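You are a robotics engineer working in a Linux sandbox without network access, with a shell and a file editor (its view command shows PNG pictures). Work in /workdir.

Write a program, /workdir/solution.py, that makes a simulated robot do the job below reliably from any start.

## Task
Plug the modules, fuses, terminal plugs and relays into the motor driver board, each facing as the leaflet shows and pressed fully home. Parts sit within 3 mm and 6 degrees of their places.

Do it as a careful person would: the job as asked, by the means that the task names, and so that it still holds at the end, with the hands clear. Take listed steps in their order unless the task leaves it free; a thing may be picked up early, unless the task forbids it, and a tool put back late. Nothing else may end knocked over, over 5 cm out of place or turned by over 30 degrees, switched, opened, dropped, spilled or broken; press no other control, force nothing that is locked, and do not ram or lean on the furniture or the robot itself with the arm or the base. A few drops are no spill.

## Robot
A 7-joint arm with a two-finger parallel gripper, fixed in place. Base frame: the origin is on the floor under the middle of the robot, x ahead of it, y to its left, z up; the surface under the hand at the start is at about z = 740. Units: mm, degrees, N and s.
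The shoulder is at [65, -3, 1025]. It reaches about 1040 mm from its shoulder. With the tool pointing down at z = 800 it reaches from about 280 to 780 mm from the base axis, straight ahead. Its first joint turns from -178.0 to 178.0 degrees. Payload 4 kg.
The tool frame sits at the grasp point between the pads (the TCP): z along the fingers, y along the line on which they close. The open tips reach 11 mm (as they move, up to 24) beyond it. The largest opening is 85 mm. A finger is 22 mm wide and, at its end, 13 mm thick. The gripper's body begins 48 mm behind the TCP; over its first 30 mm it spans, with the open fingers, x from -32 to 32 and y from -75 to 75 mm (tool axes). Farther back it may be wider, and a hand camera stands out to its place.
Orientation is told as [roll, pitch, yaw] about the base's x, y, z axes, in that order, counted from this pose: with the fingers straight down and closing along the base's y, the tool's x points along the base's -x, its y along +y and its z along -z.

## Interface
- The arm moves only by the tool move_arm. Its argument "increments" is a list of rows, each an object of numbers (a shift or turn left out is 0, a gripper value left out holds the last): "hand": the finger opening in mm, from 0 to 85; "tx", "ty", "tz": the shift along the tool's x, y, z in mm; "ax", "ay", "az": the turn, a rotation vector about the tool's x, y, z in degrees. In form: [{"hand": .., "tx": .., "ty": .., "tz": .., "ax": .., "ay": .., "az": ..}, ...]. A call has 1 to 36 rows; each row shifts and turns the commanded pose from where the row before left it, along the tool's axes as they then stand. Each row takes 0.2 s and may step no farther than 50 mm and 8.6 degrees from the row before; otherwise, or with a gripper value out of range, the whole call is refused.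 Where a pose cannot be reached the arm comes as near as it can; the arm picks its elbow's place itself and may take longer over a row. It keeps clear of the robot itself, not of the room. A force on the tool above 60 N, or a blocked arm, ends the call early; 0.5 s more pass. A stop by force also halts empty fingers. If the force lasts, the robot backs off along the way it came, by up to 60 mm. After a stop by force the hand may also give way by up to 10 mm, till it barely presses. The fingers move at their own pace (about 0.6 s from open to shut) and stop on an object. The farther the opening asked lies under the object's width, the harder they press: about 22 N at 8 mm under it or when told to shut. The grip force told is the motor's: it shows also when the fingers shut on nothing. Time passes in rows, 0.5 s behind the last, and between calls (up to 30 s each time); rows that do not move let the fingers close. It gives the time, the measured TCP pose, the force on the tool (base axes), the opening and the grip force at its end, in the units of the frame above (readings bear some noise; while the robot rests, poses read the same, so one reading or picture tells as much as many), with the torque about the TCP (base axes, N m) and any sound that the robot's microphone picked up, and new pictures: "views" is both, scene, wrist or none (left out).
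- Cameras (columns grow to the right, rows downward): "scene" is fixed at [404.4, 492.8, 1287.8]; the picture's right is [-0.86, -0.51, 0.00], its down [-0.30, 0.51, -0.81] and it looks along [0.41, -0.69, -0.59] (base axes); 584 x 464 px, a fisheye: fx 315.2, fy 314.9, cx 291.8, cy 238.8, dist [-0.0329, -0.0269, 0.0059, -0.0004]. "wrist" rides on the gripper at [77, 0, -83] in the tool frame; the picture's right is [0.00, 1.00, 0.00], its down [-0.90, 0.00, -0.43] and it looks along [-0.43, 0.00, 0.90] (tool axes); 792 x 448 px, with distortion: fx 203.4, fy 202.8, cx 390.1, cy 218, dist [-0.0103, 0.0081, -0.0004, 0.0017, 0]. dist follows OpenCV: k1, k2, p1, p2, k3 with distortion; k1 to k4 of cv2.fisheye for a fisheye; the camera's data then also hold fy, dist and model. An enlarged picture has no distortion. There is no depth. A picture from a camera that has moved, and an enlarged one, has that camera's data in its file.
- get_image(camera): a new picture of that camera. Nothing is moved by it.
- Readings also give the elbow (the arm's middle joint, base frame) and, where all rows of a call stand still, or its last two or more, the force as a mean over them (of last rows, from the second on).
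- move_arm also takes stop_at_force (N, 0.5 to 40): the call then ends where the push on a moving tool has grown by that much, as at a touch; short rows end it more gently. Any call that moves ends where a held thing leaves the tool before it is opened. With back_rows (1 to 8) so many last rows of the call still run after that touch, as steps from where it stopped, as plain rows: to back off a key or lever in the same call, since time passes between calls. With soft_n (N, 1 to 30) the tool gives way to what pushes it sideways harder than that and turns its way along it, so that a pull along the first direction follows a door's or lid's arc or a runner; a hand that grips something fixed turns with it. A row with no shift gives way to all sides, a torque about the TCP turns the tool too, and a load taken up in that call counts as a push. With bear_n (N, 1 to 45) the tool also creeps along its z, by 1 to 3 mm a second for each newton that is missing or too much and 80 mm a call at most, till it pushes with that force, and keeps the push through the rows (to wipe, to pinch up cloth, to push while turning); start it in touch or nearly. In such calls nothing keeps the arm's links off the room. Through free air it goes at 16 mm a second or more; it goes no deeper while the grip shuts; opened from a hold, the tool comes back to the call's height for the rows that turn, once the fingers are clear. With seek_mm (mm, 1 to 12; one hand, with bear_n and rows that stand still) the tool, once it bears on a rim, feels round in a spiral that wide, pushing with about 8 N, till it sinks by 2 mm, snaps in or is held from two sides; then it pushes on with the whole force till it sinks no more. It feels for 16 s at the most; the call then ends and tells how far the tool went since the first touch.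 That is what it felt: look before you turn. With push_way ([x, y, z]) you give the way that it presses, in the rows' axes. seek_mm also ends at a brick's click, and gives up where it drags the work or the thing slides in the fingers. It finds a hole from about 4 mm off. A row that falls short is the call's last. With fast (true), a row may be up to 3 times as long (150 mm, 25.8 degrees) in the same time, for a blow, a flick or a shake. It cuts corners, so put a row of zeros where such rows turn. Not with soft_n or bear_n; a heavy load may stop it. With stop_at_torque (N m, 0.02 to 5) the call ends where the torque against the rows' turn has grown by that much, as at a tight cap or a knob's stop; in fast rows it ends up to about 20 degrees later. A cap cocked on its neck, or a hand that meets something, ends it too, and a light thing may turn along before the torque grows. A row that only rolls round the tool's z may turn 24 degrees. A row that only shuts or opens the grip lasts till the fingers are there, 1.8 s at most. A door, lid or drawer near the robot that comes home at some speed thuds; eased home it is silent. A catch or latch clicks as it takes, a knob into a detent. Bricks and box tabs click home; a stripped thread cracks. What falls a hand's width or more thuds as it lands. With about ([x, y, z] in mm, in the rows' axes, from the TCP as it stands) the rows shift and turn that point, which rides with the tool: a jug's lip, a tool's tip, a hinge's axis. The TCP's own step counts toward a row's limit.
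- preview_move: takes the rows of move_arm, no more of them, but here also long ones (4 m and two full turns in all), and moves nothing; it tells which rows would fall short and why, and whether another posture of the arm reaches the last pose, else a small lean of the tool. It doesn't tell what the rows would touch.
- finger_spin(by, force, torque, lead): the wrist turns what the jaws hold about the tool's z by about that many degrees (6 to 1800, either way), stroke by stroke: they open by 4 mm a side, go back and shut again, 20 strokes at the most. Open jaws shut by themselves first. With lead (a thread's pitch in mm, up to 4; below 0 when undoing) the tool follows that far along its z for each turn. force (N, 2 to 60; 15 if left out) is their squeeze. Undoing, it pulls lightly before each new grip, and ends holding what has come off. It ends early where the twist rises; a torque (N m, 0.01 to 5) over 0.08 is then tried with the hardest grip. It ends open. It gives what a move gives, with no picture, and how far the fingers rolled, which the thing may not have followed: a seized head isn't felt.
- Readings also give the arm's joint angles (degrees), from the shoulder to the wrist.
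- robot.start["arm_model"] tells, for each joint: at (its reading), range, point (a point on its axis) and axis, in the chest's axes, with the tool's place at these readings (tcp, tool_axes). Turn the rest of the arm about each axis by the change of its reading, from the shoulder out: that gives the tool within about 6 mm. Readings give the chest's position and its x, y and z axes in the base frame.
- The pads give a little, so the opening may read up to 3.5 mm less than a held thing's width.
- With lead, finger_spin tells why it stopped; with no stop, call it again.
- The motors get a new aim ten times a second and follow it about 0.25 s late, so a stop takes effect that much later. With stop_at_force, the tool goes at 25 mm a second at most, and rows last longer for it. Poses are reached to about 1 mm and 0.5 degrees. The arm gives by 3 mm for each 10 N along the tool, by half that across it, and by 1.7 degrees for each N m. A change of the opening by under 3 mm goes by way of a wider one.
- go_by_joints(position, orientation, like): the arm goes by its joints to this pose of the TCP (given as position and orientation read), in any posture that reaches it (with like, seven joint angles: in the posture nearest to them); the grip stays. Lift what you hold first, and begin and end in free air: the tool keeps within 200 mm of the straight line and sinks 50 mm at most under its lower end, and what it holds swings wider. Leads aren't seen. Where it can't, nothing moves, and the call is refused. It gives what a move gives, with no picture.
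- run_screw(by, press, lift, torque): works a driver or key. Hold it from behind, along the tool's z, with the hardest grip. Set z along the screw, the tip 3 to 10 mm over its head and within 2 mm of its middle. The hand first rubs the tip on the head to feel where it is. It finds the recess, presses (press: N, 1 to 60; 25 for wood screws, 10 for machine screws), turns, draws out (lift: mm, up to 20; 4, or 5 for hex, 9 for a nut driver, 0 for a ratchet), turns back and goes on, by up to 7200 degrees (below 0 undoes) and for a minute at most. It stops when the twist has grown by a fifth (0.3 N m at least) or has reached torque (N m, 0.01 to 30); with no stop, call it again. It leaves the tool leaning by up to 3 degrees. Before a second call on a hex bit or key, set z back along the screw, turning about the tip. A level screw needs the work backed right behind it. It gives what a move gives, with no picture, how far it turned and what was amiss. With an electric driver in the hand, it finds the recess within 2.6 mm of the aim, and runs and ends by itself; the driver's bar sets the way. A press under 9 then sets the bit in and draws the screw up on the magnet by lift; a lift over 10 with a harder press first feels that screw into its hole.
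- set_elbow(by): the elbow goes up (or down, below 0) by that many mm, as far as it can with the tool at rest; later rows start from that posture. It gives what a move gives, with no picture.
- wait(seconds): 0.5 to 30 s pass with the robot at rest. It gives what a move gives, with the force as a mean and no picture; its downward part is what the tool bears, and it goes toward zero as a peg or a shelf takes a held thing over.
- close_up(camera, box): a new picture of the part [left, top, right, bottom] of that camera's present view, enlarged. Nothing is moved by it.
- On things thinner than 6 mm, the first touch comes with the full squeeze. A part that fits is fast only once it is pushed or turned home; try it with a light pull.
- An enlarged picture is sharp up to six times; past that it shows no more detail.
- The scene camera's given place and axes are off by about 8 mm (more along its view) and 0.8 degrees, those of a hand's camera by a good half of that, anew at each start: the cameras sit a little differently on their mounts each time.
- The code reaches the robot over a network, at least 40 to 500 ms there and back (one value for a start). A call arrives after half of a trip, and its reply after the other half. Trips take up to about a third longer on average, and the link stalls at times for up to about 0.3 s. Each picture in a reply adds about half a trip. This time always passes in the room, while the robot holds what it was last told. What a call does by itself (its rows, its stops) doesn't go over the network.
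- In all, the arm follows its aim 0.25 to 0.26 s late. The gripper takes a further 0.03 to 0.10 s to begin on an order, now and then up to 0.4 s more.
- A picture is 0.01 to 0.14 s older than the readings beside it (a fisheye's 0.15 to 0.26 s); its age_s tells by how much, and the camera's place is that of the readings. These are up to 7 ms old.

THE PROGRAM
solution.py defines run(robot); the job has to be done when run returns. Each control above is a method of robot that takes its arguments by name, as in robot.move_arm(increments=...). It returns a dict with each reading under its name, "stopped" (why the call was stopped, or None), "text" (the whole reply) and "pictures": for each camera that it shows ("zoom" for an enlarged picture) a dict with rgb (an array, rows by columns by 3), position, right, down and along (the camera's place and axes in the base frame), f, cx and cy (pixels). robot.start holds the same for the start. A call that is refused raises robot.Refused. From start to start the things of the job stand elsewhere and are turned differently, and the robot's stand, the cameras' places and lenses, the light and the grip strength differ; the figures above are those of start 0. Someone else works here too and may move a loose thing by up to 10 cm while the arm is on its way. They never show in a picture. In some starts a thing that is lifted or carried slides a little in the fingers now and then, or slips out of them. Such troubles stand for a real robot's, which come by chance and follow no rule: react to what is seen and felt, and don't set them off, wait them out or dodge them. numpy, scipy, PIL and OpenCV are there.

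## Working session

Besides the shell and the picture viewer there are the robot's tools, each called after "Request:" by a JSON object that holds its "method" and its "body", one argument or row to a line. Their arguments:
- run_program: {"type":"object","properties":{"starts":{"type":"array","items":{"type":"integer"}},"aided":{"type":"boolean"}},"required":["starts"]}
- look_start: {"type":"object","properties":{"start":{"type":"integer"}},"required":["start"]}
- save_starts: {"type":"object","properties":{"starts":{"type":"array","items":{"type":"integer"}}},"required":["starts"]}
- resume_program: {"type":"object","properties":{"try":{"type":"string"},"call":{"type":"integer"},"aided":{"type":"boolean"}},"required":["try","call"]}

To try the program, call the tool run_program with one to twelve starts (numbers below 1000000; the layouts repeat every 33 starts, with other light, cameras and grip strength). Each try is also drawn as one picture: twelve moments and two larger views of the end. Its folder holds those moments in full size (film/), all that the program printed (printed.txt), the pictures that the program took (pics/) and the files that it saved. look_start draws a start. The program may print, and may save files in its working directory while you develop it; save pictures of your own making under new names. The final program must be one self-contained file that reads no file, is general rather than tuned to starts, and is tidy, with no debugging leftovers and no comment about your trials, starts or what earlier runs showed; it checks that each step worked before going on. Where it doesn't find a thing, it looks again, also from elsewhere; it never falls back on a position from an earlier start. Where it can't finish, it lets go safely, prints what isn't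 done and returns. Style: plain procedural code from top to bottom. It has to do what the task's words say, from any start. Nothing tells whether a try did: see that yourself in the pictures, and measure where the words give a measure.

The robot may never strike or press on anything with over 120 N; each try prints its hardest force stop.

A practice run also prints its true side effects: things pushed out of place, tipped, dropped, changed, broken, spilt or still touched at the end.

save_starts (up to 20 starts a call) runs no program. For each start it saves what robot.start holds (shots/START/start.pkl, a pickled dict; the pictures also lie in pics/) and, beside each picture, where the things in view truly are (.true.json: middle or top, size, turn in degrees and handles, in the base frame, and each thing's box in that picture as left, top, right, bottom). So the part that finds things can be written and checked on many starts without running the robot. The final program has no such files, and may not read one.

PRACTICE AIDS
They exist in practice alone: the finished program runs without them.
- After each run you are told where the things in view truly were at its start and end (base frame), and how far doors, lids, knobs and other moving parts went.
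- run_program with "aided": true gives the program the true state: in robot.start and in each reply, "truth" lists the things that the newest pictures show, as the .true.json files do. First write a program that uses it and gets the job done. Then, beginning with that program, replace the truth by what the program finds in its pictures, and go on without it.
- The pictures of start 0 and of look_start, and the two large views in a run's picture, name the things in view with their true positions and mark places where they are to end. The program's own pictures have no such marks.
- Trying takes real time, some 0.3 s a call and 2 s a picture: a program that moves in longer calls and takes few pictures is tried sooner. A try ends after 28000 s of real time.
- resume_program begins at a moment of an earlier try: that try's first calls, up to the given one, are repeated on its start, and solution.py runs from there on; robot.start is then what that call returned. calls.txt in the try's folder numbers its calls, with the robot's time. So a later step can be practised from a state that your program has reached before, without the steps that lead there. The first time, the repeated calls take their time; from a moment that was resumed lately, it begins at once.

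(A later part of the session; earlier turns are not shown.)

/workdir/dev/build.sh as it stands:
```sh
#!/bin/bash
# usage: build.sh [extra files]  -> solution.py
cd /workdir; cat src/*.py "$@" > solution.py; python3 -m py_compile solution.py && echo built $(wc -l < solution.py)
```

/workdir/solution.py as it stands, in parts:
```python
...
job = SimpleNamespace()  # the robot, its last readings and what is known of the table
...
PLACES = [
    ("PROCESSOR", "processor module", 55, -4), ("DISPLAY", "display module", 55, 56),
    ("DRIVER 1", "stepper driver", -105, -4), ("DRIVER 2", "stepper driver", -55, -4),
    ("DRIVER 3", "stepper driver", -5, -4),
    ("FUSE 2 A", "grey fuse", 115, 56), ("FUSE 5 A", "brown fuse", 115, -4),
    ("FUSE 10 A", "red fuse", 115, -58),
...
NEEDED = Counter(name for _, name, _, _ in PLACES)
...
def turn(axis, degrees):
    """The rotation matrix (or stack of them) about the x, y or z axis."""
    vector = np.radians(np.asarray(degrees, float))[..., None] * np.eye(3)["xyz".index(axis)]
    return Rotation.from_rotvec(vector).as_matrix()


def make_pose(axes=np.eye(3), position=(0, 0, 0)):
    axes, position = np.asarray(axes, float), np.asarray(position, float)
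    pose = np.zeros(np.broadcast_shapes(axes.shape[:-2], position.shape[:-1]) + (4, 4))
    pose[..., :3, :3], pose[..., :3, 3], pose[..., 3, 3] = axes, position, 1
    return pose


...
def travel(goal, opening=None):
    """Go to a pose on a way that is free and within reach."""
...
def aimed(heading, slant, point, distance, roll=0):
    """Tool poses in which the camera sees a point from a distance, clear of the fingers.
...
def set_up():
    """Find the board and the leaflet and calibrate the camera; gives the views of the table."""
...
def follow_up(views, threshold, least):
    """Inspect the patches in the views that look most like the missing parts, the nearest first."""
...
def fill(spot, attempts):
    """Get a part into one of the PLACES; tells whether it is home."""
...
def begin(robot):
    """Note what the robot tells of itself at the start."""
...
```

Request:
{"method": "run_program", "body": {
  "starts": [20,21,22,23]
}}

```text
start 20: the program ran to its end; ended at 1855 s after 1029 calls; force stops 0; side effects: none; picture: runs/036_start20/film.png
truly, at the start (base frame, mm): plug-in relay middle [525.0, 279.0, 765.0], turned 91.0 degrees; plug-in relay middle [344.0, 242.0, 761.0], turned -123.0 degrees; plug-in relay middle [565.0, -318.0, 761.0], turned 14.0 degrees; stepper driver middle [722.0, 243.0, 751.0], turned -91.0 degrees; stepper driver middle [401.0, 469.0, 751.0], turned 161.0 degrees; stepper driver middle [390.0, 136.0, 751.0], turned 174.0 degrees; wide terminal plug middle [456.0, 281.0, 750.0], turned 117.0 degrees; wide terminal plug middle [361.0, -110.0, 750.0], turned -18.0 degrees; wide terminal plug middle [398.0, -130.0, 750.0], turned 86.0 degrees; display module middle [399.0, 86.0, 749.0], turned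 69.0 degrees; processor module middle [395.0, 329.0, 747.0], turned -28.0 degrees; narrow terminal plug middle [535.0, 405.0, 751.0], turned -64.0 degrees; red blade fuse middle [534.0, 342.0, 746.0], turned -53.0 degrees; brown blade fuse middle [469.0, -57.0, 749.0], turned -87.0 degrees; grey blade fuse middle [660.0, 284.0, 749.0], turned -77.0 degrees
truly, at the end (base frame, mm): plug-in relay middle [621.0, 180.0, 780.0], turned -90.0 degrees; plug-in relay middle [621.0, 130.0, 780.0], turned -89.0 degrees; plug-in relay middle [621.0, 80.0, 780.0], turned -90.0 degrees; stepper driver middle [561.0, 180.0, 767.0], turned -90.0 degrees; stepper driver middle [561.0, 80.0, 767.0], turned -90.0 degrees; stepper driver middle [561.0, 130.0, 767.0], turned -90.0 degrees; wide terminal plug middle [505.0, 130.0, 767.0], turned -89.0 degrees; wide terminal plug middle [505.0, 80.0, 767.0], turned -91.0 degrees; wide terminal plug middle [505.0, 180.0, 767.0], turned -90.0 degrees; display module middle [621.0, 20.0, 765.0], turned -90.0 degrees; processor module middle [561.0, 20.0, 763.0], turned -90.0 degrees; narrow terminal plug middle [505.0, 20.0, 766.0], turned -90.0 degrees; red blade fuse middle [507.0, -40.0, 767.0], turned -90.0 degrees; brown blade fuse middle [561.0, -40.0, 767.0], turned -90.0 degrees; grey blade fuse middle [621.0, -40.0, 767.0], turned 90.0 degrees; leaflet middle [869.0, 52.0, 873.0], turned -89.0 degrees
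All parts are home.

start 21: the program ran to its end; ended at 1357 s after 881 calls; force stops 0; side effects: none; picture: runs/036_start21/film.png
truly, at the start (base frame, mm): plug-in relay middle [596.0, 259.0, 765.0], turned 57.0 degrees; plug-in relay middle [721.0, 273.0, 761.0], turned 93.0 degrees; plug-in relay middle [475.0, 103.0, 761.0], turned 140.0 degrees; stepper driver middle [410.0, 77.0, 751.0], turned -31.0 degrees; stepper driver middle [476.0, 279.0, 751.0], turned 136.0 degrees; stepper driver middle [754.0, 114.0, 751.0], turned 27.0 degrees; wide terminal plug middle [632.0, 419.0, 754.0], turned 20.0 degrees; wide terminal plug middle [731.0, -183.0, 750.0], turned -40.0 degrees; wide terminal plug middle [533.0, -285.0, 750.0], turned -144.0 degrees; display module middle [795.0, -201.0, 749.0], turned -137.0 degrees; processor module middle [474.0, 404.0, 747.0], turned -154.0 degrees; narrow terminal plug middle [633.0, 317.0, 754.0], turned -115.0 degrees; red blade fuse middle [704.0, 368.0, 745.0], turned 30.0 degrees; brown blade fuse middle [602.0, -207.0, 746.0], turned 78.0 degrees; grey blade fuse middle [722.0, 449.0, 742.0], turned -26.0 degrees
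truly, at the end (base frame, mm): plug-in relay middle [671.0, 130.0, 780.0], turned -90.0 degrees; plug-in relay middle [671.0, 80.0, 780.0], turned -90.0 degrees; plug-in relay middle [671.0, 180.0, 780.0], turned -90.0 degrees; stepper driver middle [611.0, 80.0, 767.0], turned -90.0 degrees; stepper driver middle [611.0, 130.0, 767.0], turned -90.0 degrees; stepper driver middle [611.0, 180.0, 767.0], turned -90.0 degrees; wide terminal plug middle [555.0, 130.0, 767.0], turned -90.0 degrees; wide terminal plug middle [555.0, 180.0, 766.0], turned -89.0 degrees; wide terminal plug middle [555.0, 80.0, 766.0], turned -90.0 degrees; display module middle [671.0, 20.0, 765.0], turned -90.0 degrees; processor module middle [611.0, 20.0, 763.0], turned -90.0 degrees; narrow terminal plug middle [555.0, 20.0, 766.0], turned -90.0 degrees; red blade fuse middle [557.0, -40.0, 767.0], turned 90.0 degrees; brown blade fuse middle [611.0, -40.0, 767.0], turned 90.0 degrees; grey blade fuse middle [671.0, -40.0, 768.0], turned 90.0 degrees; leaflet middle [910.0, 134.0, 873.0], turned -91.0 degrees
FUSE 10 A: it slipped out of the fingers
All parts are home.

start 22: the program ran to its end; ended at 1530 s after 892 calls; force stops 0; side effects: none; picture: runs/036_start22/film.png
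truly, at the start (base frame, mm): plug-in relay middle [725.0, 248.0, 754.0], turned 132.0 degrees; plug-in relay middle [773.0, 312.0, 761.0], turned 180.0 degrees; plug-in relay middle [820.0, -288.0, 761.0], turned 174.0 degrees; stepper driver middle [474.0, 168.0, 751.0], turned 23.0 degrees; stepper driver middle [731.0, 127.0, 747.0], turned 111.0 degrees; stepper driver middle [619.0, -430.0, 751.0], turned 59.0 degrees; wide terminal plug middle [362.0, 6.0, 750.0], turned -176.0 degrees; wide terminal plug middle [450.0, -67.0, 750.0], turned -92.0 degrees; wide terminal plug middle [511.0, -451.0, 750.0], turned -74.0 degrees; display module middle [491.0, 42.0, 749.0], turned 71.0 degrees; processor module middle [586.0, 279.0, 755.0], turned -29.0 degrees; narrow terminal plug middle [598.0, 426.0, 750.0], turned 147.0 degrees; red blade fuse middle [380.0, 162.0, 742.0], turned -157.0 degrees; brown blade fuse middle [479.0, -259.0, 742.0], turned -7.0 degrees; grey blade fuse middle [602.0, 335.0, 746.0], turned -54.0 degrees
truly, at the end (base frame, mm): plug-in relay middle [671.0, -20.0, 780.0], turned -90.0 degrees; plug-in relay middle [671.0, 30.0, 780.0], turned -90.0 degrees; plug-in relay middle [671.0, 80.0, 780.0], turned -90.0 degrees; stepper driver middle [611.0, 80.0, 767.0], turned -90.0 degrees; stepper driver middle [611.0, 30.0, 767.0], turned -90.0 degrees; stepper driver middle [611.0, -20.0, 767.0], turned -90.0 degrees; wide terminal plug middle [555.0, 30.0, 767.0], turned -90.0 degrees; wide terminal plug middle [555.0, 80.0, 767.0], turned -90.0 degrees; wide terminal plug middle [555.0, -20.0, 766.0], turned -91.0 degrees; display module middle [671.0, -80.0, 765.0], turned -90.0 degrees; processor module middle [611.0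, -81.0, 763.0], turned -90.0 degrees; narrow terminal plug middle [555.0, -80.0, 766.0], turned -91.0 degrees; red blade fuse middle [557.0, -140.0, 767.0], turned -90.0 degrees; brown blade fuse middle [611.0, -140.0, 767.0], turned -90.0 degrees; grey blade fuse middle [671.0, -140.0, 767.0], turned 90.0 degrees; leaflet middle [901.0, 49.0, 873.0], turned -79.0 degrees
All parts are home.

start 23: the program ran to its end; ended at 1651 s after 885 calls; force stops 0; side effects: none; picture: runs/036_start23/film.png
truly, at the start (base frame, mm): plug-in relay middle [491.0, 161.0, 751.0], turned -2.0 degrees; plug-in relay middle [454.0, 111.0, 761.0], turned 149.0 degrees; plug-in relay middle [466.0, -171.0, 761.0], turned -89.0 degrees; stepper driver middle [757.0, -25.0, 751.0], turned -128.0 degrees; stepper driver middle [640.0, 265.0, 757.0], turned 75.0 degrees; stepper driver middle [592.0, -253.0, 751.0], turned 10.0 degrees; wide terminal plug middle [766.0, 352.0, 750.0], turned -71.0 degrees; wide terminal plug middle [740.0, 106.0, 750.0], turned 84.0 degrees; wide terminal plug middle [371.0, -11.0, 750.0], turned -90.0 degrees; display module middle [480.0, -18.0, 749.0], turned 86.0 degrees; processor module middle [707.0, 243.0, 750.0], turned 3.0 degrees; narrow terminal plug middle [454.0, 375.0, 750.0], turned -81.0 degrees; red blade fuse middle [359.0, 60.0, 742.0], turned -35.0 degrees; brown blade fuse middle [612.0, -135.0, 744.0], turned 167.0 degrees; grey blade fuse middle [594.0, 220.0, 746.0], turned 14.0 degrees
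truly, at the end (base frame, mm): plug-in relay middle [671.0, 30.0, 780.0], turned -89.0 degrees; plug-in relay middle [671.0, 80.0, 780.0], turned -90.0 degrees; plug-in relay middle [671.0, 130.0, 780.0], turned -90.0 degrees; stepper driver middle [611.0, 130.0, 767.0], turned -90.0 degrees; stepper driver middle [611.0, 80.0, 767.0], turned -90.0 degrees; stepper driver middle [611.0, 30.0, 767.0], turned -90.0 degrees; wide terminal plug middle [555.0, 30.0, 766.0], turned -90.0 degrees; wide terminal plug middle [555.0, 80.0, 767.0], turned -90.0 degrees; wide terminal plug middle [555.0, 130.0, 767.0], turned -89.0 degrees; display module middle [671.0, -30.0, 765.0], turned -90.0 degrees; processor module middle [611.0, -30.0, 763.0], turned -90.0 degrees; narrow terminal plug middle [555.0, -30.0, 766.0], turned -90.0 degrees; red blade fuse middle [557.0, -90.0, 767.0], turned -90.0 degrees; brown blade fuse middle [611.0, -90.0, 767.0], turned 90.0 degrees; grey blade fuse middle [671.0, -90.0, 768.0], turned 90.0 degrees; leaflet middle [905.0, 99.0, 873.0], turned -84.0 degrees
FUSE 2 A: the fingers didn't close on it as planned
All parts are home.
```

View /workdir/runs/036_start21/film.png

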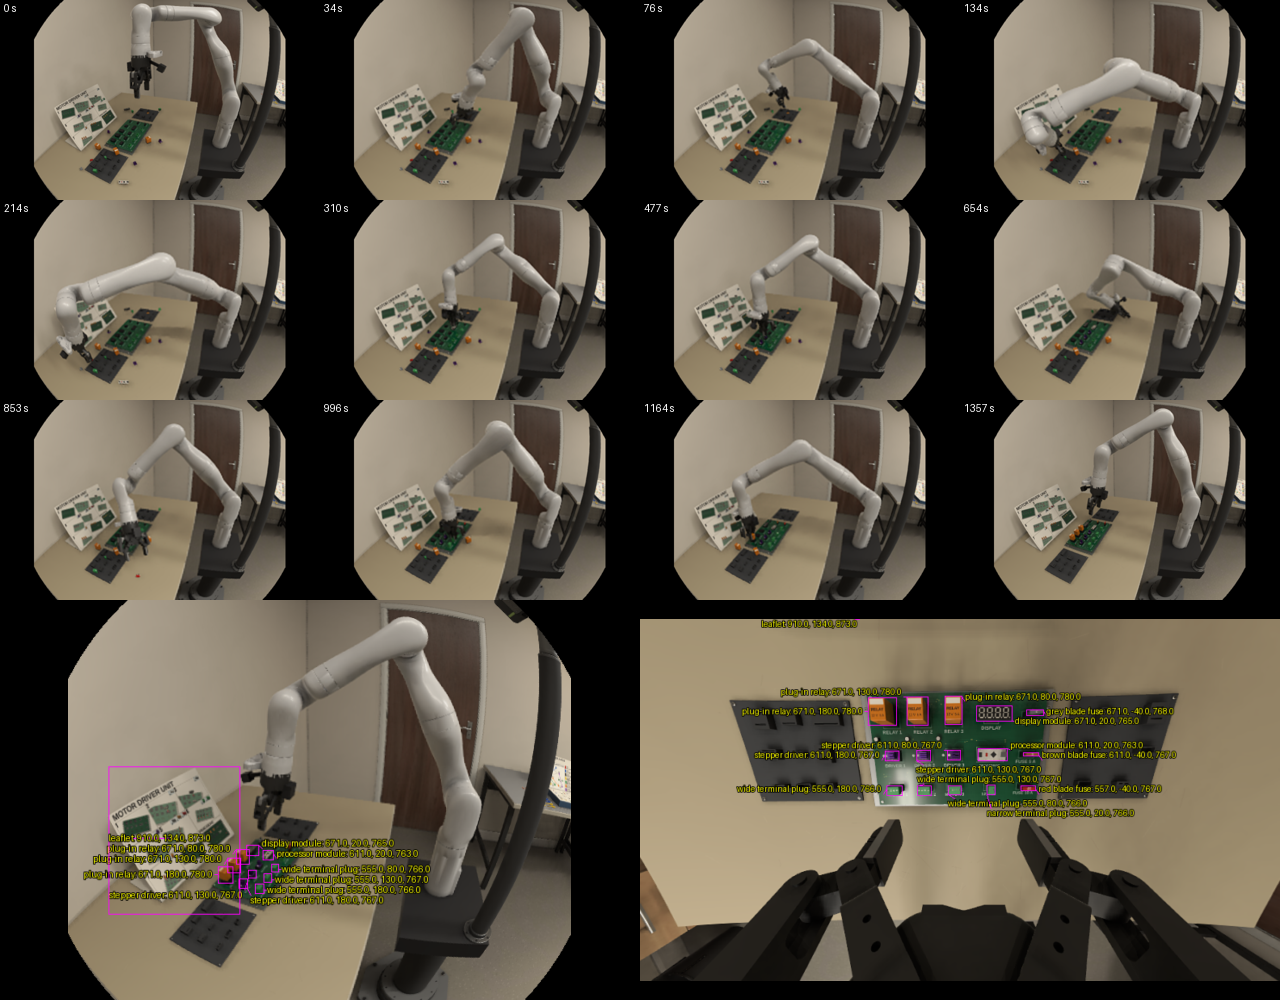

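```bash
cd /workdir; ls runs/036_start21
```

```text
calls.txt
film
film.png
pics
printed.txt
solution.py
```

Request:
{"method": "run_program", "body": {
  "starts": [24,25,26,27]
}}

```text
start 24: the program ran to its end; ended at 1478 s after 880 calls; force stops 0; side effects: none; picture: runs/037_start24/film.png
truly, at the start (base frame, mm): plug-in relay middle [640.0, 349.0, 761.0], turned -86.0 degrees; plug-in relay middle [389.0, 290.0, 761.0], turned 17.0 degrees; plug-in relay middle [402.0, -125.0, 761.0], turned 33.0 degrees; stepper driver middle [345.0, 249.0, 751.0], turned -83.0 degrees; stepper driver middle [389.0, 165.0, 751.0], turned 144.0 degrees; stepper driver middle [764.0, -275.0, 751.0], turned -2.0 degrees; wide terminal plug middle [576.0, 373.0, 750.0], turned -158.0 degrees; wide terminal plug middle [690.0, -313.0, 750.0], turned -126.0 degrees; wide terminal plug middle [313.0, -281.0, 750.0], turned -108.0 degrees; display module middle [719.0, -247.0, 749.0], turned 113.0 degrees; processor module middle [412.0, 83.0, 747.0], turned -24.0 degrees; narrow terminal plug middle [494.0, 171.0, 754.0], turned 9.0 degrees; red blade fuse middle [476.0, 300.0, 745.0], turned -27.0 degrees; brown blade fuse middle [525.0, -312.0, 746.0], turned 72.0 degrees
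truly, at the end (base frame, mm): plug-in relay middle [621.0, 30.0, 780.0], turned -90.0 degrees; plug-in relay middle [621.0, -20.0, 780.0], turned -90.0 degrees; plug-in relay middle [621.0, 80.0, 780.0], turned -90.0 degrees; stepper driver middle [561.0, -20.0, 767.0], turned -90.0 degrees; stepper driver middle [561.0, 30.0, 767.0], turned -90.0 degrees; stepper driver middle [561.0, 80.0, 767.0], turned -90.0 degrees; wide terminal plug middle [505.0, 30.0, 766.0], turned -89.0 degrees; wide terminal plug middle [505.0, -20.0, 766.0], turned -90.0 degrees; wide terminal plug middle [505.0, 80.0, 767.0], turned -90.0 degrees; display module middle [621.0, -80.0, 765.0], turned -90.0 degrees; processor module middle [561.0, -80.0, 763.0], turned -90.0 degrees; narrow terminal plug middle [505.0, -80.0, 766.0], turned -90.0 degrees; red blade fuse middle [507.0, -140.0, 767.0], turned -90.0 degrees; brown blade fuse middle [561.0, -140.0, 767.0], turned -90.0 degrees; grey blade fuse middle [621.0, -140.0, 767.0], turned 90.0 degrees; leaflet middle [863.0, 10.0, 873.0], turned -92.0 degrees
All parts are home.

start 25: the program ran to its end; ended at 1321 s after 827 calls; force stops 0; side effects: none; picture: runs/037_start25/film.png
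truly, at the start (base frame, mm): plug-in relay middle [563.0, 470.0, 761.0], turned 111.0 degrees; plug-in relay middle [753.0, 325.0, 761.0], turned -116.0 degrees; plug-in relay middle [605.0, -118.0, 755.0], turned -64.0 degrees; stepper driver middle [376.0, 124.0, 751.0], turned -23.0 degrees; stepper driver middle [448.0, 468.0, 751.0], turned 8.0 degrees; stepper driver middle [382.0, -94.0, 751.0], turned 129.0 degrees; wide terminal plug middle [538.0, 301.0, 754.0], turned -177.0 degrees; wide terminal plug middle [420.0, 73.0, 750.0], turned 173.0 degrees; display module middle [660.0, -147.0, 749.0], turned -11.0 degrees; processor module middle [673.0, 179.0, 749.0], turned -57.0 degrees; narrow terminal plug middle [462.0, 338.0, 747.0], turned -90.0 degrees; red blade fuse middle [455.0, 271.0, 742.0], turned 158.0 degrees; brown blade fuse middle [409.0, -265.0, 742.0], turned -52.0 degrees; grey blade fuse middle [681.0, 111.0, 742.0], turned -53.0 degrees
truly, at the end (base frame, mm): plug-in relay middle [621.0, 80.0, 780.0], turned -90.0 degrees; plug-in relay middle [621.0, 130.0, 780.0], turned -90.0 degrees; plug-in relay middle [621.0, 180.0, 780.0], turned -89.0 degrees; stepper driver middle [561.0, 130.0, 767.0], turned -90.0 degrees; stepper driver middle [561.0, 80.0, 767.0], turned -90.0 degrees; stepper driver middle [561.0, 180.0, 767.0], turned -90.0 degrees; wide terminal plug middle [505.0, 130.0, 767.0], turned -90.0 degrees; wide terminal plug middle [505.0, 180.0, 766.0], turned -89.0 degrees; wide terminal plug middle [505.0, 80.0, 766.0], turned -91.0 degrees; display module middle [621.0, 20.0, 765.0], turned -90.0 degrees; processor module middle [561.0, 19.0, 763.0], turned -90.0 degrees; narrow terminal plug middle [505.0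, 20.0, 766.0], turned -89.0 degrees; red blade fuse middle [507.0, -40.0, 767.0], turned -90.0 degrees; brown blade fuse middle [561.0, -40.0, 767.0], turned -90.0 degrees; grey blade fuse middle [621.0, -40.0, 767.0], turned 90.0 degrees; leaflet middle [846.0, -18.0, 873.0], turned -82.0 degrees
PROCESSOR: it slipped out of the fingers
All parts are home.

start 26: the program ran to its end; ended at 1336 s after 817 calls; force stops 0; side effects: none; picture: runs/037_start26/film.png
truly, at the start (base frame, mm): plug-in relay middle [743.0, 366.0, 761.0], turned -86.0 degrees; plug-in relay middle [381.0, 365.0, 761.0], turned -44.0 degrees; plug-in relay middle [638.0, -315.0, 761.0], turned 175.0 degrees; stepper driver middle [479.0, 452.0, 751.0], turned 149.0 degrees; stepper driver middle [650.0, 473.0, 751.0], turned 17.0 degrees; stepper driver middle [393.0, -130.0, 751.0], turned 175.0 degrees; wide terminal plug middle [691.0, 236.0, 750.0], turned 107.0 degrees; wide terminal plug middle [691.0, -125.0, 750.0], turned 150.0 degrees; wide terminal plug middle [702.0, -328.0, 750.0], turned 85.0 degrees; display module middle [351.0, 19.0, 749.0], turned 40.0 degrees; processor module middle [675.0, 92.0, 749.0], turned -171.0 degrees; narrow terminal plug middle [540.0, 243.0, 750.0], turned 155.0 degrees; red blade fuse middle [387.0, 297.0, 742.0], turned -107.0 degrees; brown blade fuse middle [706.0, -217.0, 742.0], turned -34.0 degrees; grey blade fuse middle [445.0, 273.0, 742.0], turned 122.0 degrees; leaflet middle [863.0, 55.0, 873.0], turned -94.0 degrees
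truly, at the end (base frame, mm): plug-in relay middle [621.0, 130.0, 780.0], turned -89.0 degrees; plug-in relay middle [621.0, 80.0, 780.0], turned -90.0 degrees; plug-in relay middle [621.0, 180.0, 780.0], turned -90.0 degrees; stepper driver middle [561.0, 130.0, 767.0], turned -90.0 degrees; stepper driver middle [561.0, 80.0, 767.0], turned -90.0 degrees; stepper driver middle [561.0, 180.0, 767.0], turned -90.0 degrees; wide terminal plug middle [505.0, 130.0, 766.0], turned -90.0 degrees; wide terminal plug middle [505.0, 180.0, 766.0], turned -90.0 degrees; wide terminal plug middle [505.0, 80.0, 766.0], turned -90.0 degrees; display module middle [621.0, 20.0, 765.0], turned -90.0 degrees; processor module middle [561.0, 20.0, 763.0], turned -90.0 degrees; narrow terminal plug middle [505.0, 20.0, 766.0], turned -90.0 degrees; red blade fuse middle [507.0, -40.0, 767.0], turned -90.0 degrees; brown blade fuse middle [561.0, -40.0, 767.0], turned -90.0 degrees; grey blade fuse middle [621.0, -40.0, 768.0], turned 90.0 degrees; leaflet middle [863.0, 55.0, 873.0], turned -94.0 degrees
All parts are home.

start 27: the program ran to its end; ended at 1728 s after 930 calls; force stops 0; side effects: none; picture: runs/037_start27/film.png
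truly, at the start (base frame, mm): plug-in relay middle [700.0, 158.0, 761.0], turned 151.0 degrees; plug-in relay middle [595.0, 363.0, 754.0], turned -37.0 degrees; plug-in relay middle [359.0, 24.0, 761.0], turned 88.0 degrees; stepper driver middle [532.0, 179.0, 755.0], turned 150.0 degrees; stepper driver middle [694.0, 29.0, 751.0], turned -172.0 degrees; stepper driver middle [565.0, -284.0, 755.0], turned -60.0 degrees; wide terminal plug middle [583.0, 258.0, 754.0], turned -119.0 degrees; wide terminal plug middle [444.0, -150.0, 750.0], turned 33.0 degrees; wide terminal plug middle [440.0, -43.0, 750.0], turned 14.0 degrees; display module middle [709.0, -356.0, 749.0], turned -3.0 degrees; processor module middle [778.0, 218.0, 747.0], turned 119.0 degrees; narrow terminal plug middle [354.0, 63.0, 750.0], turned 142.0 degrees; red blade fuse middle [760.0, 287.0, 742.0], turned -60.0 degrees; brown blade fuse middle [691.0, -206.0, 742.0], turned -58.0 degrees; grey blade fuse middle [574.0, 385.0, 742.0], turned 148.0 degrees
truly, at the end (base frame, mm): plug-in relay middle [621.0, 30.0, 780.0], turned -90.0 degrees; plug-in relay middle [621.0, -20.0, 780.0], turned -90.0 degrees; plug-in relay middle [621.0, 80.0, 780.0], turned -90.0 degrees; stepper driver middle [561.0, 30.0, 767.0], turned -90.0 degrees; stepper driver middle [561.0, 80.0, 767.0], turned -90.0 degrees; stepper driver middle [561.0, -20.0, 767.0], turned -90.0 degrees; wide terminal plug middle [505.0, 30.0, 767.0], turned -90.0 degrees; wide terminal plug middle [505.0, -20.0, 767.0], turned -90.0 degrees; wide terminal plug middle [505.0, 80.0, 767.0], turned -89.0 degrees; display module middle [621.0, -80.0, 765.0], turned -90.0 degrees; processor module middle [561.0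, -81.0, 763.0], turned -90.0 degrees; narrow terminal plug middle [505.0, -80.0, 766.0], turned -90.0 degrees; red blade fuse middle [507.0, -140.0, 767.0], turned -90.0 degrees; brown blade fuse middle [561.0, -140.0, 767.0], turned -90.0 degrees; grey blade fuse middle [621.0, -140.0, 767.0], turned 90.0 degrees; leaflet middle [861.0, -104.0, 873.0], turned -101.0 degrees
All parts are home.
```

```bash
cd /workdir; ls runs/037_start26/pics | wc -l; ls runs/037_start26/pics | head -40; ls pics | head; ls runs | head -20; ls dev
```

```text
234
000_scene.json
000_scene.png
000_wrist.json
000_wrist.png
005_zoom.json
005_zoom.png
008_zoom.json
008_zoom.png
012_zoom.json
012_zoom.png
015_zoom.json
015_zoom.png
019_zoom.json
019_zoom.png
022_zoom.json
022_zoom.png
026_zoom.json
026_zoom.png
031_zoom.json
031_zoom.png
034_zoom.json
034_zoom.png
038_zoom.json
038_zoom.png
041_zoom.json
041_zoom.png
045_zoom.json
045_zoom.png
048_zoom.json
048_zoom.png
059_zoom.json
059_zoom.png
063_zoom.json
063_zoom.png
067_zoom.json
067_zoom.png
070_zoom.json
070_zoom.png
074_zoom.json
074_zoom.png
002_start3
003_start3
004_start3
005_start12
005_start4
005_start7
005_start9
006_start3
007_start3
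008_start3
009_start3
010_start3
011_start0
011_start4
012_start1
012_start10
012_start11
012_start12
012_start14
012_start16
ba.py
base.py
build.sh
cal3.pkl
cal3b.pkl
colours.pkl
ed.py
errs.py
fin.py
fit.py
fitboard.py
fitparts.py
fittray.py
geo2.py
geo3.py
geo4.py
kin.py
leaf.py
learn.py
learn2.py
lib.py
mont.py
mos.py
mos2.py
q1.py
q2.py
q3.py
q4.py
q5.py
q6.py
q7.py
q8.py
summ.sh
t1.py
t10.py
t11.py
t12.py
t12b.py
t13.py
t14.py
t15.py
t16.py
t17.py
t18.py
t19.py
t2.py
t20.py
t21.py
t22.py
t23.py
t24.py
t25.py
t26.py
t27.py
t28.py
t29.py
t3.py
t30.py
t31.py
t32.py
t33.py
t34.py
t35.py
t36.py
t37.py
t38.py
t39.py
t4.py
t5.py
t6.py
t7.py
t8.py
t9.py
trace.py
x1.py
x2.py
x_common.py
x_drag.py
x_drop.py
x_far.py
x_hand.py
x_ins.py
x_push.py
x_push2.py
x_read.py
x_seat.py
x_truth.py
x_unw.py
```

```bash
cd /workdir; python3 - <<'E'
import cv2,glob,numpy as np
ims=[]
for r,k in (('037_start26',6),('037_start27',6),('036_start21',6),('036_start22',6)):
    f=sorted(glob.glob(f'runs/{r}/pics/*_zoom.png'),key=lambda s:int(s.split('/')[-1].split('_')[0]))
    ims.append(cv2.imread(f[4 if r!='036_start21' else 5]))
cv2.imwrite('m.png',np.vstack([np.hstack(ims[:2]),np.hstack(ims[2:])]))
f=sorted(glob.glob('runs/037_start26/pics/*_zoom.png'),key=lambda s:int(s.split('/')[-1].split('_')[0]))
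cv2.imwrite('m2.png',np.vstack([np.hstack([cv2.imread(x) for x in f[-4:-2]]),np.hstack([cv2.imread(x) for x in f[-2:]])]))
E
ls runs/002_start3 runs/003_start3 runs/004_start3; cat dev/leaf.py | head -30
```

```text
runs/002_start3:
calls.txt
film.png
leaf.pkl
leafz.pkl
leafz0.pkl
leafz1.pkl
leafz2.pkl
leafz3.pkl
leafz4.pkl
leafz5.pkl
leafz6.pkl
leafz7.pkl
leafz8.pkl
pics
printed.txt
solution.py

runs/003_start3:
calls.txt
film.png
p00_0.pkl
p00_1.pkl
p00_2.pkl
p01_0.pkl
p01_1.pkl
p01_2.pkl
p02_0.pkl
p02_1.pkl
p02_2.pkl
p03_0.pkl
p03_1.pkl
p03_2.pkl
p04_0.pkl
p04_1.pkl
p04_2.pkl
p05_0.pkl
p05_1.pkl
p05_2.pkl
p06_0.pkl
p06_1.pkl
p06_2.pkl
p07_0.pkl
p07_1.pkl
p07_2.pkl
p08_0.pkl
p08_1.pkl
p08_2.pkl
p09_0.pkl
p09_1.pkl
p09_2.pkl
p10_0.pkl
p10_1.pkl
p10_2.pkl
p11_0.pkl
p11_1.pkl
p11_2.pkl
p12_0.pkl
p12_1.pkl
p12_2.pkl
p13_0.pkl
p13_1.pkl
p13_2.pkl
p14_0.pkl
p14_1.pkl
p14_2.pkl
printed.txt
solution.py

runs/004_start3:
b00.pkl
b01.pkl
b02.pkl
b03.pkl
b04.pkl
b05.pkl
b06.pkl
b07.pkl
b08.pkl
b09.pkl
b10.pkl
b11.pkl
b12.pkl
b13.pkl
b14.pkl
b15.pkl
b16.pkl
b17.pkl
b18.pkl
b19.pkl
b20.pkl
b21.pkl
b22.pkl
b23.pkl
b24.pkl
calls.txt
film.png
h00.pkl
h10.pkl
h20.pkl
h30.pkl
h40.pkl
h60.pkl
h85.pkl
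printed.txt
solution.py
import cv2,numpy as np,pickle
F=900
can=np.zeros((1100,1600,3),np.uint8)
for i in range(9):
    p=pickle.load(open(f'runs/002_start3/leafz{i}.pkl','rb'))['pic']
    s=F/p['f']
    M=np.array([[s,0,760-s*p['cx']],[0,s,500-s*p['cy']]])
    w=cv2.warpAffine(p['rgb'],M,(1600,1100),flags=cv2.INTER_CUBIC)
    m=cv2.erode(cv2.warpAffine(np.ones(p['rgb'].shape[:2],np.uint8),M,(1600,1100)),np.ones((5,5)))>0
    can[m]=w[m]
can=can[::-1,::-1,::-1][100:1080,200:1500]
cv2.imwrite('m.png',cv2.resize(can,None,fx=1.3,fy=1.3,interpolation=cv2.INTER_CUBIC))
```

View /workdir/m.png

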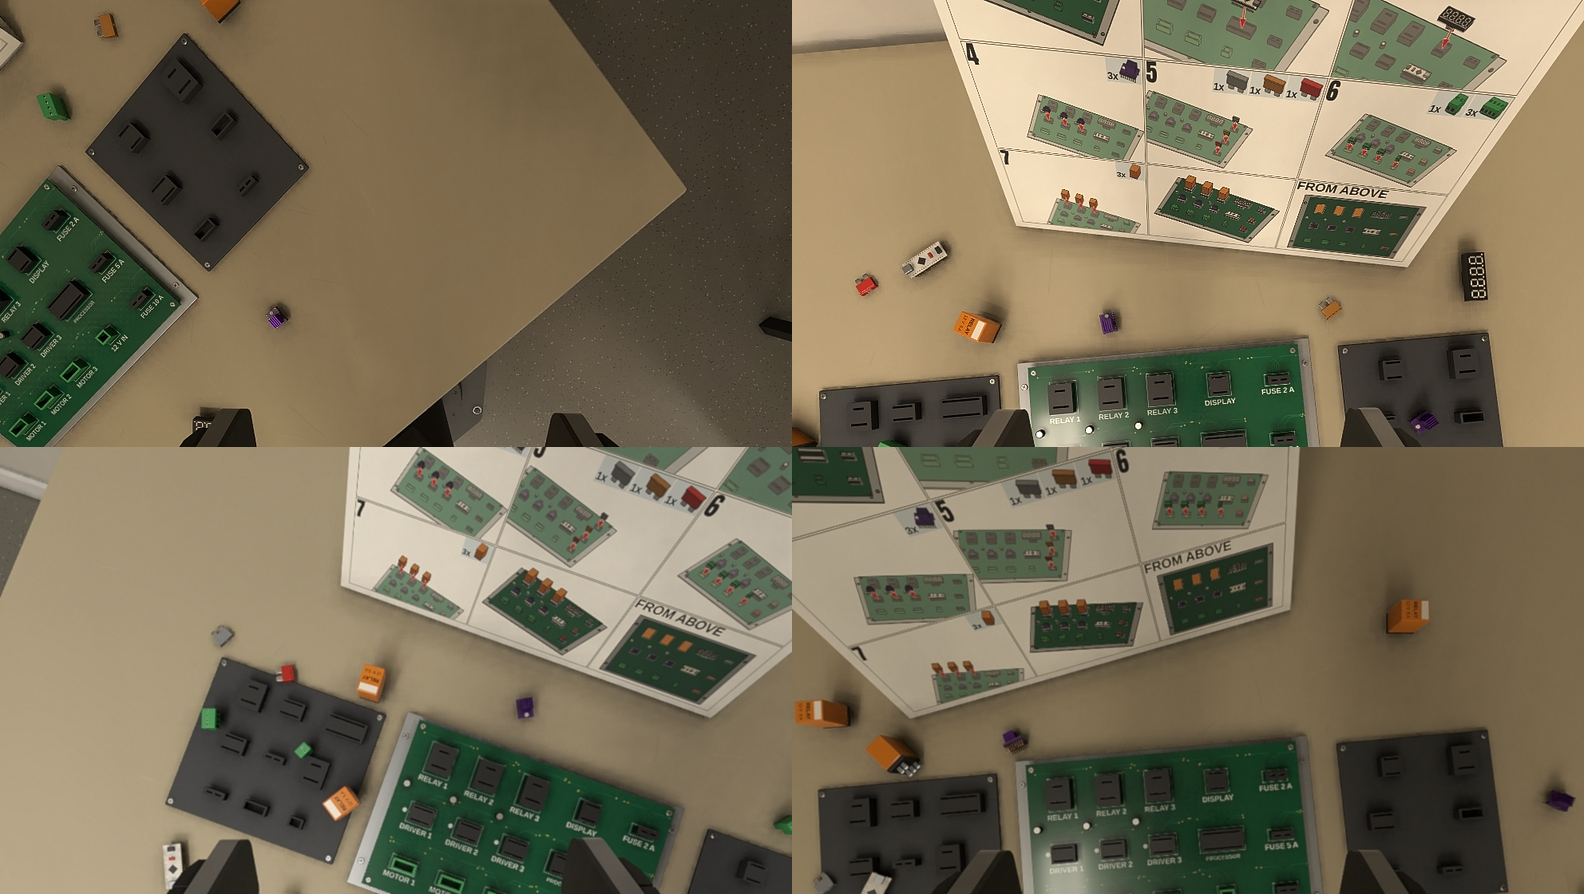

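View /workdir/m2.png

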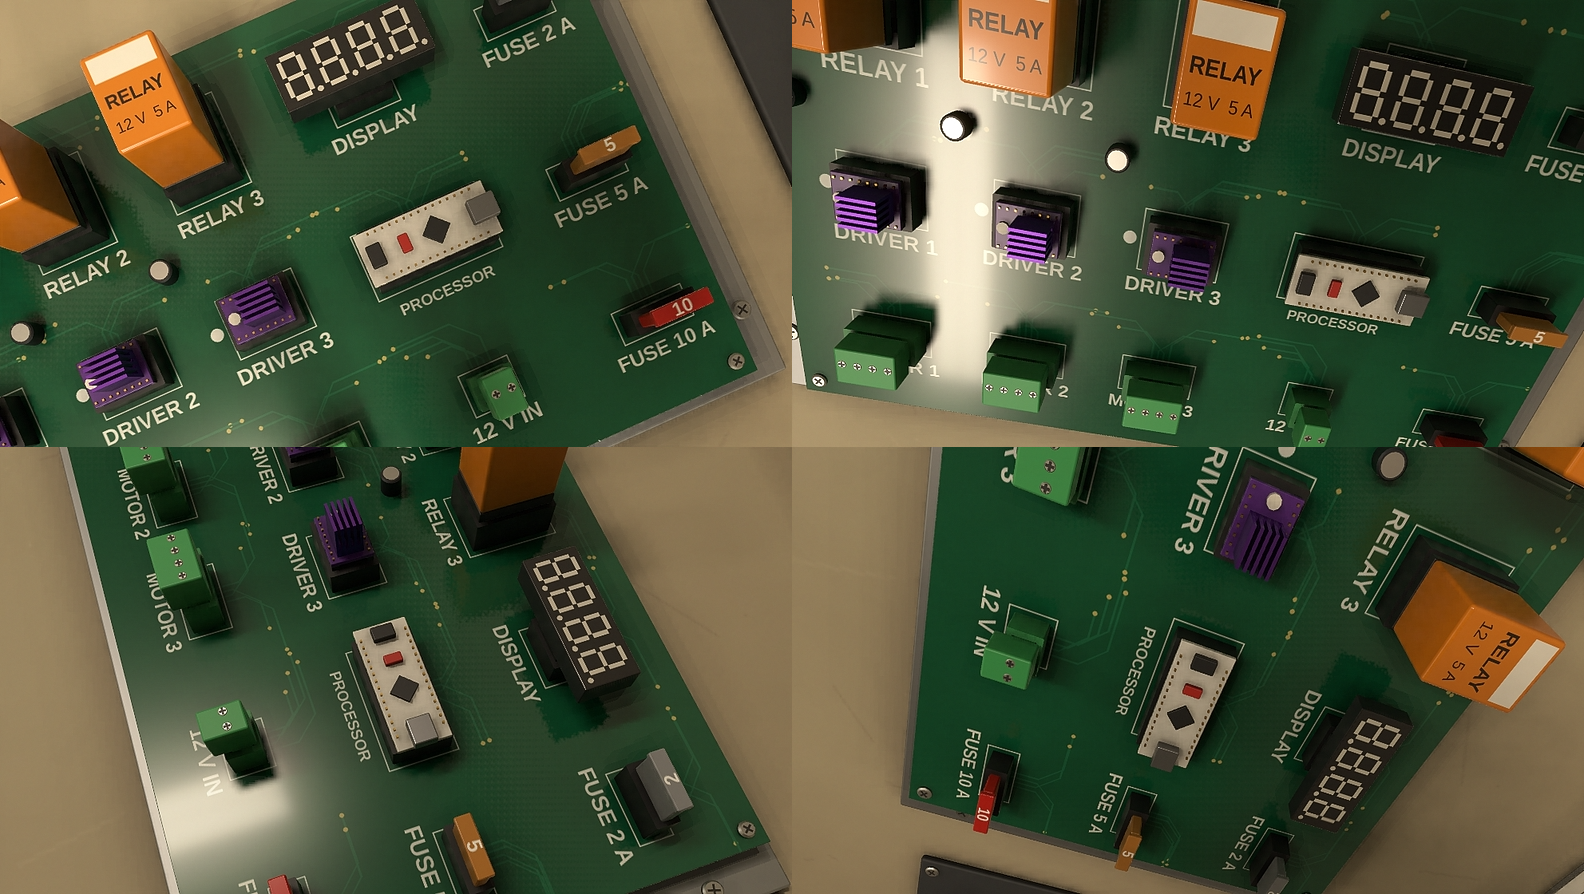

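```bash
cd /workdir; cp solution.py /tmp/solution_v8.py; cat > dev/x_back.py <<'E'

_seat=seat_of
def seat_of(spot): return _seat(spot)@make_pose(turn('z',180))
def follow_up_few(views): pass
def _go(robot):
    begin(robot)
    views=set_up()
    keep={'processor module':1,'display module':1,'stepper driver':1}
    NEEDED.clear(); NEEDED.update(keep)
    follow_up(views,1.0,-2.5)
    for spot in PLACES[:3]:
        print(spot[0],fill(spot,2),[(p.name,p.snapped) for p in job.fitted+job.loose])
    travel(aimed(0, 0, job.board[:3, 3], 280), 85)
_run=_go
E
dev/build.sh dev/trace.py dev/x_back.py
```

```text
built 2538
```

Request:
{"method": "run_program", "body": {
  "starts": [14]
}}

```text
start 14: the program ran to its end; ended at 287 s after 195 calls; force stops 0; side effects: none; picture: runs/038_start14/film.png
truly, at the start (base frame, mm): plug-in relay middle [383.0, 185.0, 761.0], turned -152.0 degrees; plug-in relay middle [516.0, 247.0, 761.0], turned -15.0 degrees; plug-in relay middle [429.0, -154.0, 761.0], turned -1.0 degrees; stepper driver middle [607.0, 181.0, 749.0], turned -175.0 degrees; stepper driver middle [454.0, -114.0, 751.0], turned 92.0 degrees; wide terminal plug middle [656.0, 271.0, 754.0], turned 177.0 degrees; wide terminal plug middle [570.0, -373.0, 750.0], turned 41.0 degrees; wide terminal plug middle [498.0, 63.0, 750.0], turned 155.0 degrees; display module middle [719.0, 18.0, 751.0], turned 168.0 degrees; processor module middle [477.0, 138.0, 747.0], turned 5.0 degrees; red blade fuse middle [701.0, 223.0, 746.0], turned -105.0 degrees; brown blade fuse middle [476.0, 16.0, 742.0], turned -23.0 degrees; grey blade fuse middle [386.0, 133.0, 742.0], turned 128.0 degrees
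truly, at the end (base frame, mm): plug-in relay middle [383.0, 185.0, 761.0], turned -152.0 degrees; plug-in relay middle [516.0, 247.0, 761.0], turned -15.0 degrees; plug-in relay middle [429.0, -154.0, 761.0], turned -1.0 degrees; stepper driver middle [821.0, 345.0, 751.0], turned -70.0 degrees; stepper driver middle [607.0, 181.0, 749.0], turned -175.0 degrees; stepper driver middle [611.0, 130.0, 767.0], turned 90.0 degrees; wide terminal plug middle [656.0, 271.0, 754.0], turned 177.0 degrees; wide terminal plug middle [570.0, -373.0, 750.0], turned 41.0 degrees; wide terminal plug middle [498.0, 63.0, 750.0], turned 155.0 degrees; display module middle [671.0, -30.0, 765.0], turned 90.0 degrees; processor module middle [611.0, -29.0, 763.0], turned 90.0 degrees; narrow terminal plug middle [784.0, 338.0, 750.0], turned 167.0 degrees; red blade fuse middle [701.0, 223.0, 746.0], turned -105.0 degrees; brown blade fuse middle [476.0, 16.0, 742.0], turned -23.0 degrees; grey blade fuse middle [386.0, 133.0, 742.0], turned 128.0 degrees; leaflet middle [911.0, 87.0, 873.0], turned -79.0 degrees
PROCESSOR True [('processor module', True), ('stepper driver', False), ('grey fuse', False), ('display module', False)]
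DISPLAY True [('processor module', True), ('display module', True), ('stepper driver', False), ('grey fuse', False)]
DRIVER 1 True [('processor module', True), ('display module', True), ('stepper driver', True), ('grey fuse', False)]
```

```bash
cd /workdir; dev/build.sh; cmp solution.py /tmp/solution_v8.py; python3 dev/leaf.py; ls runs/002_start3/pics
```

```text
built 2421
002_zoom.png
012_wrist.png
014_zoom.png
```

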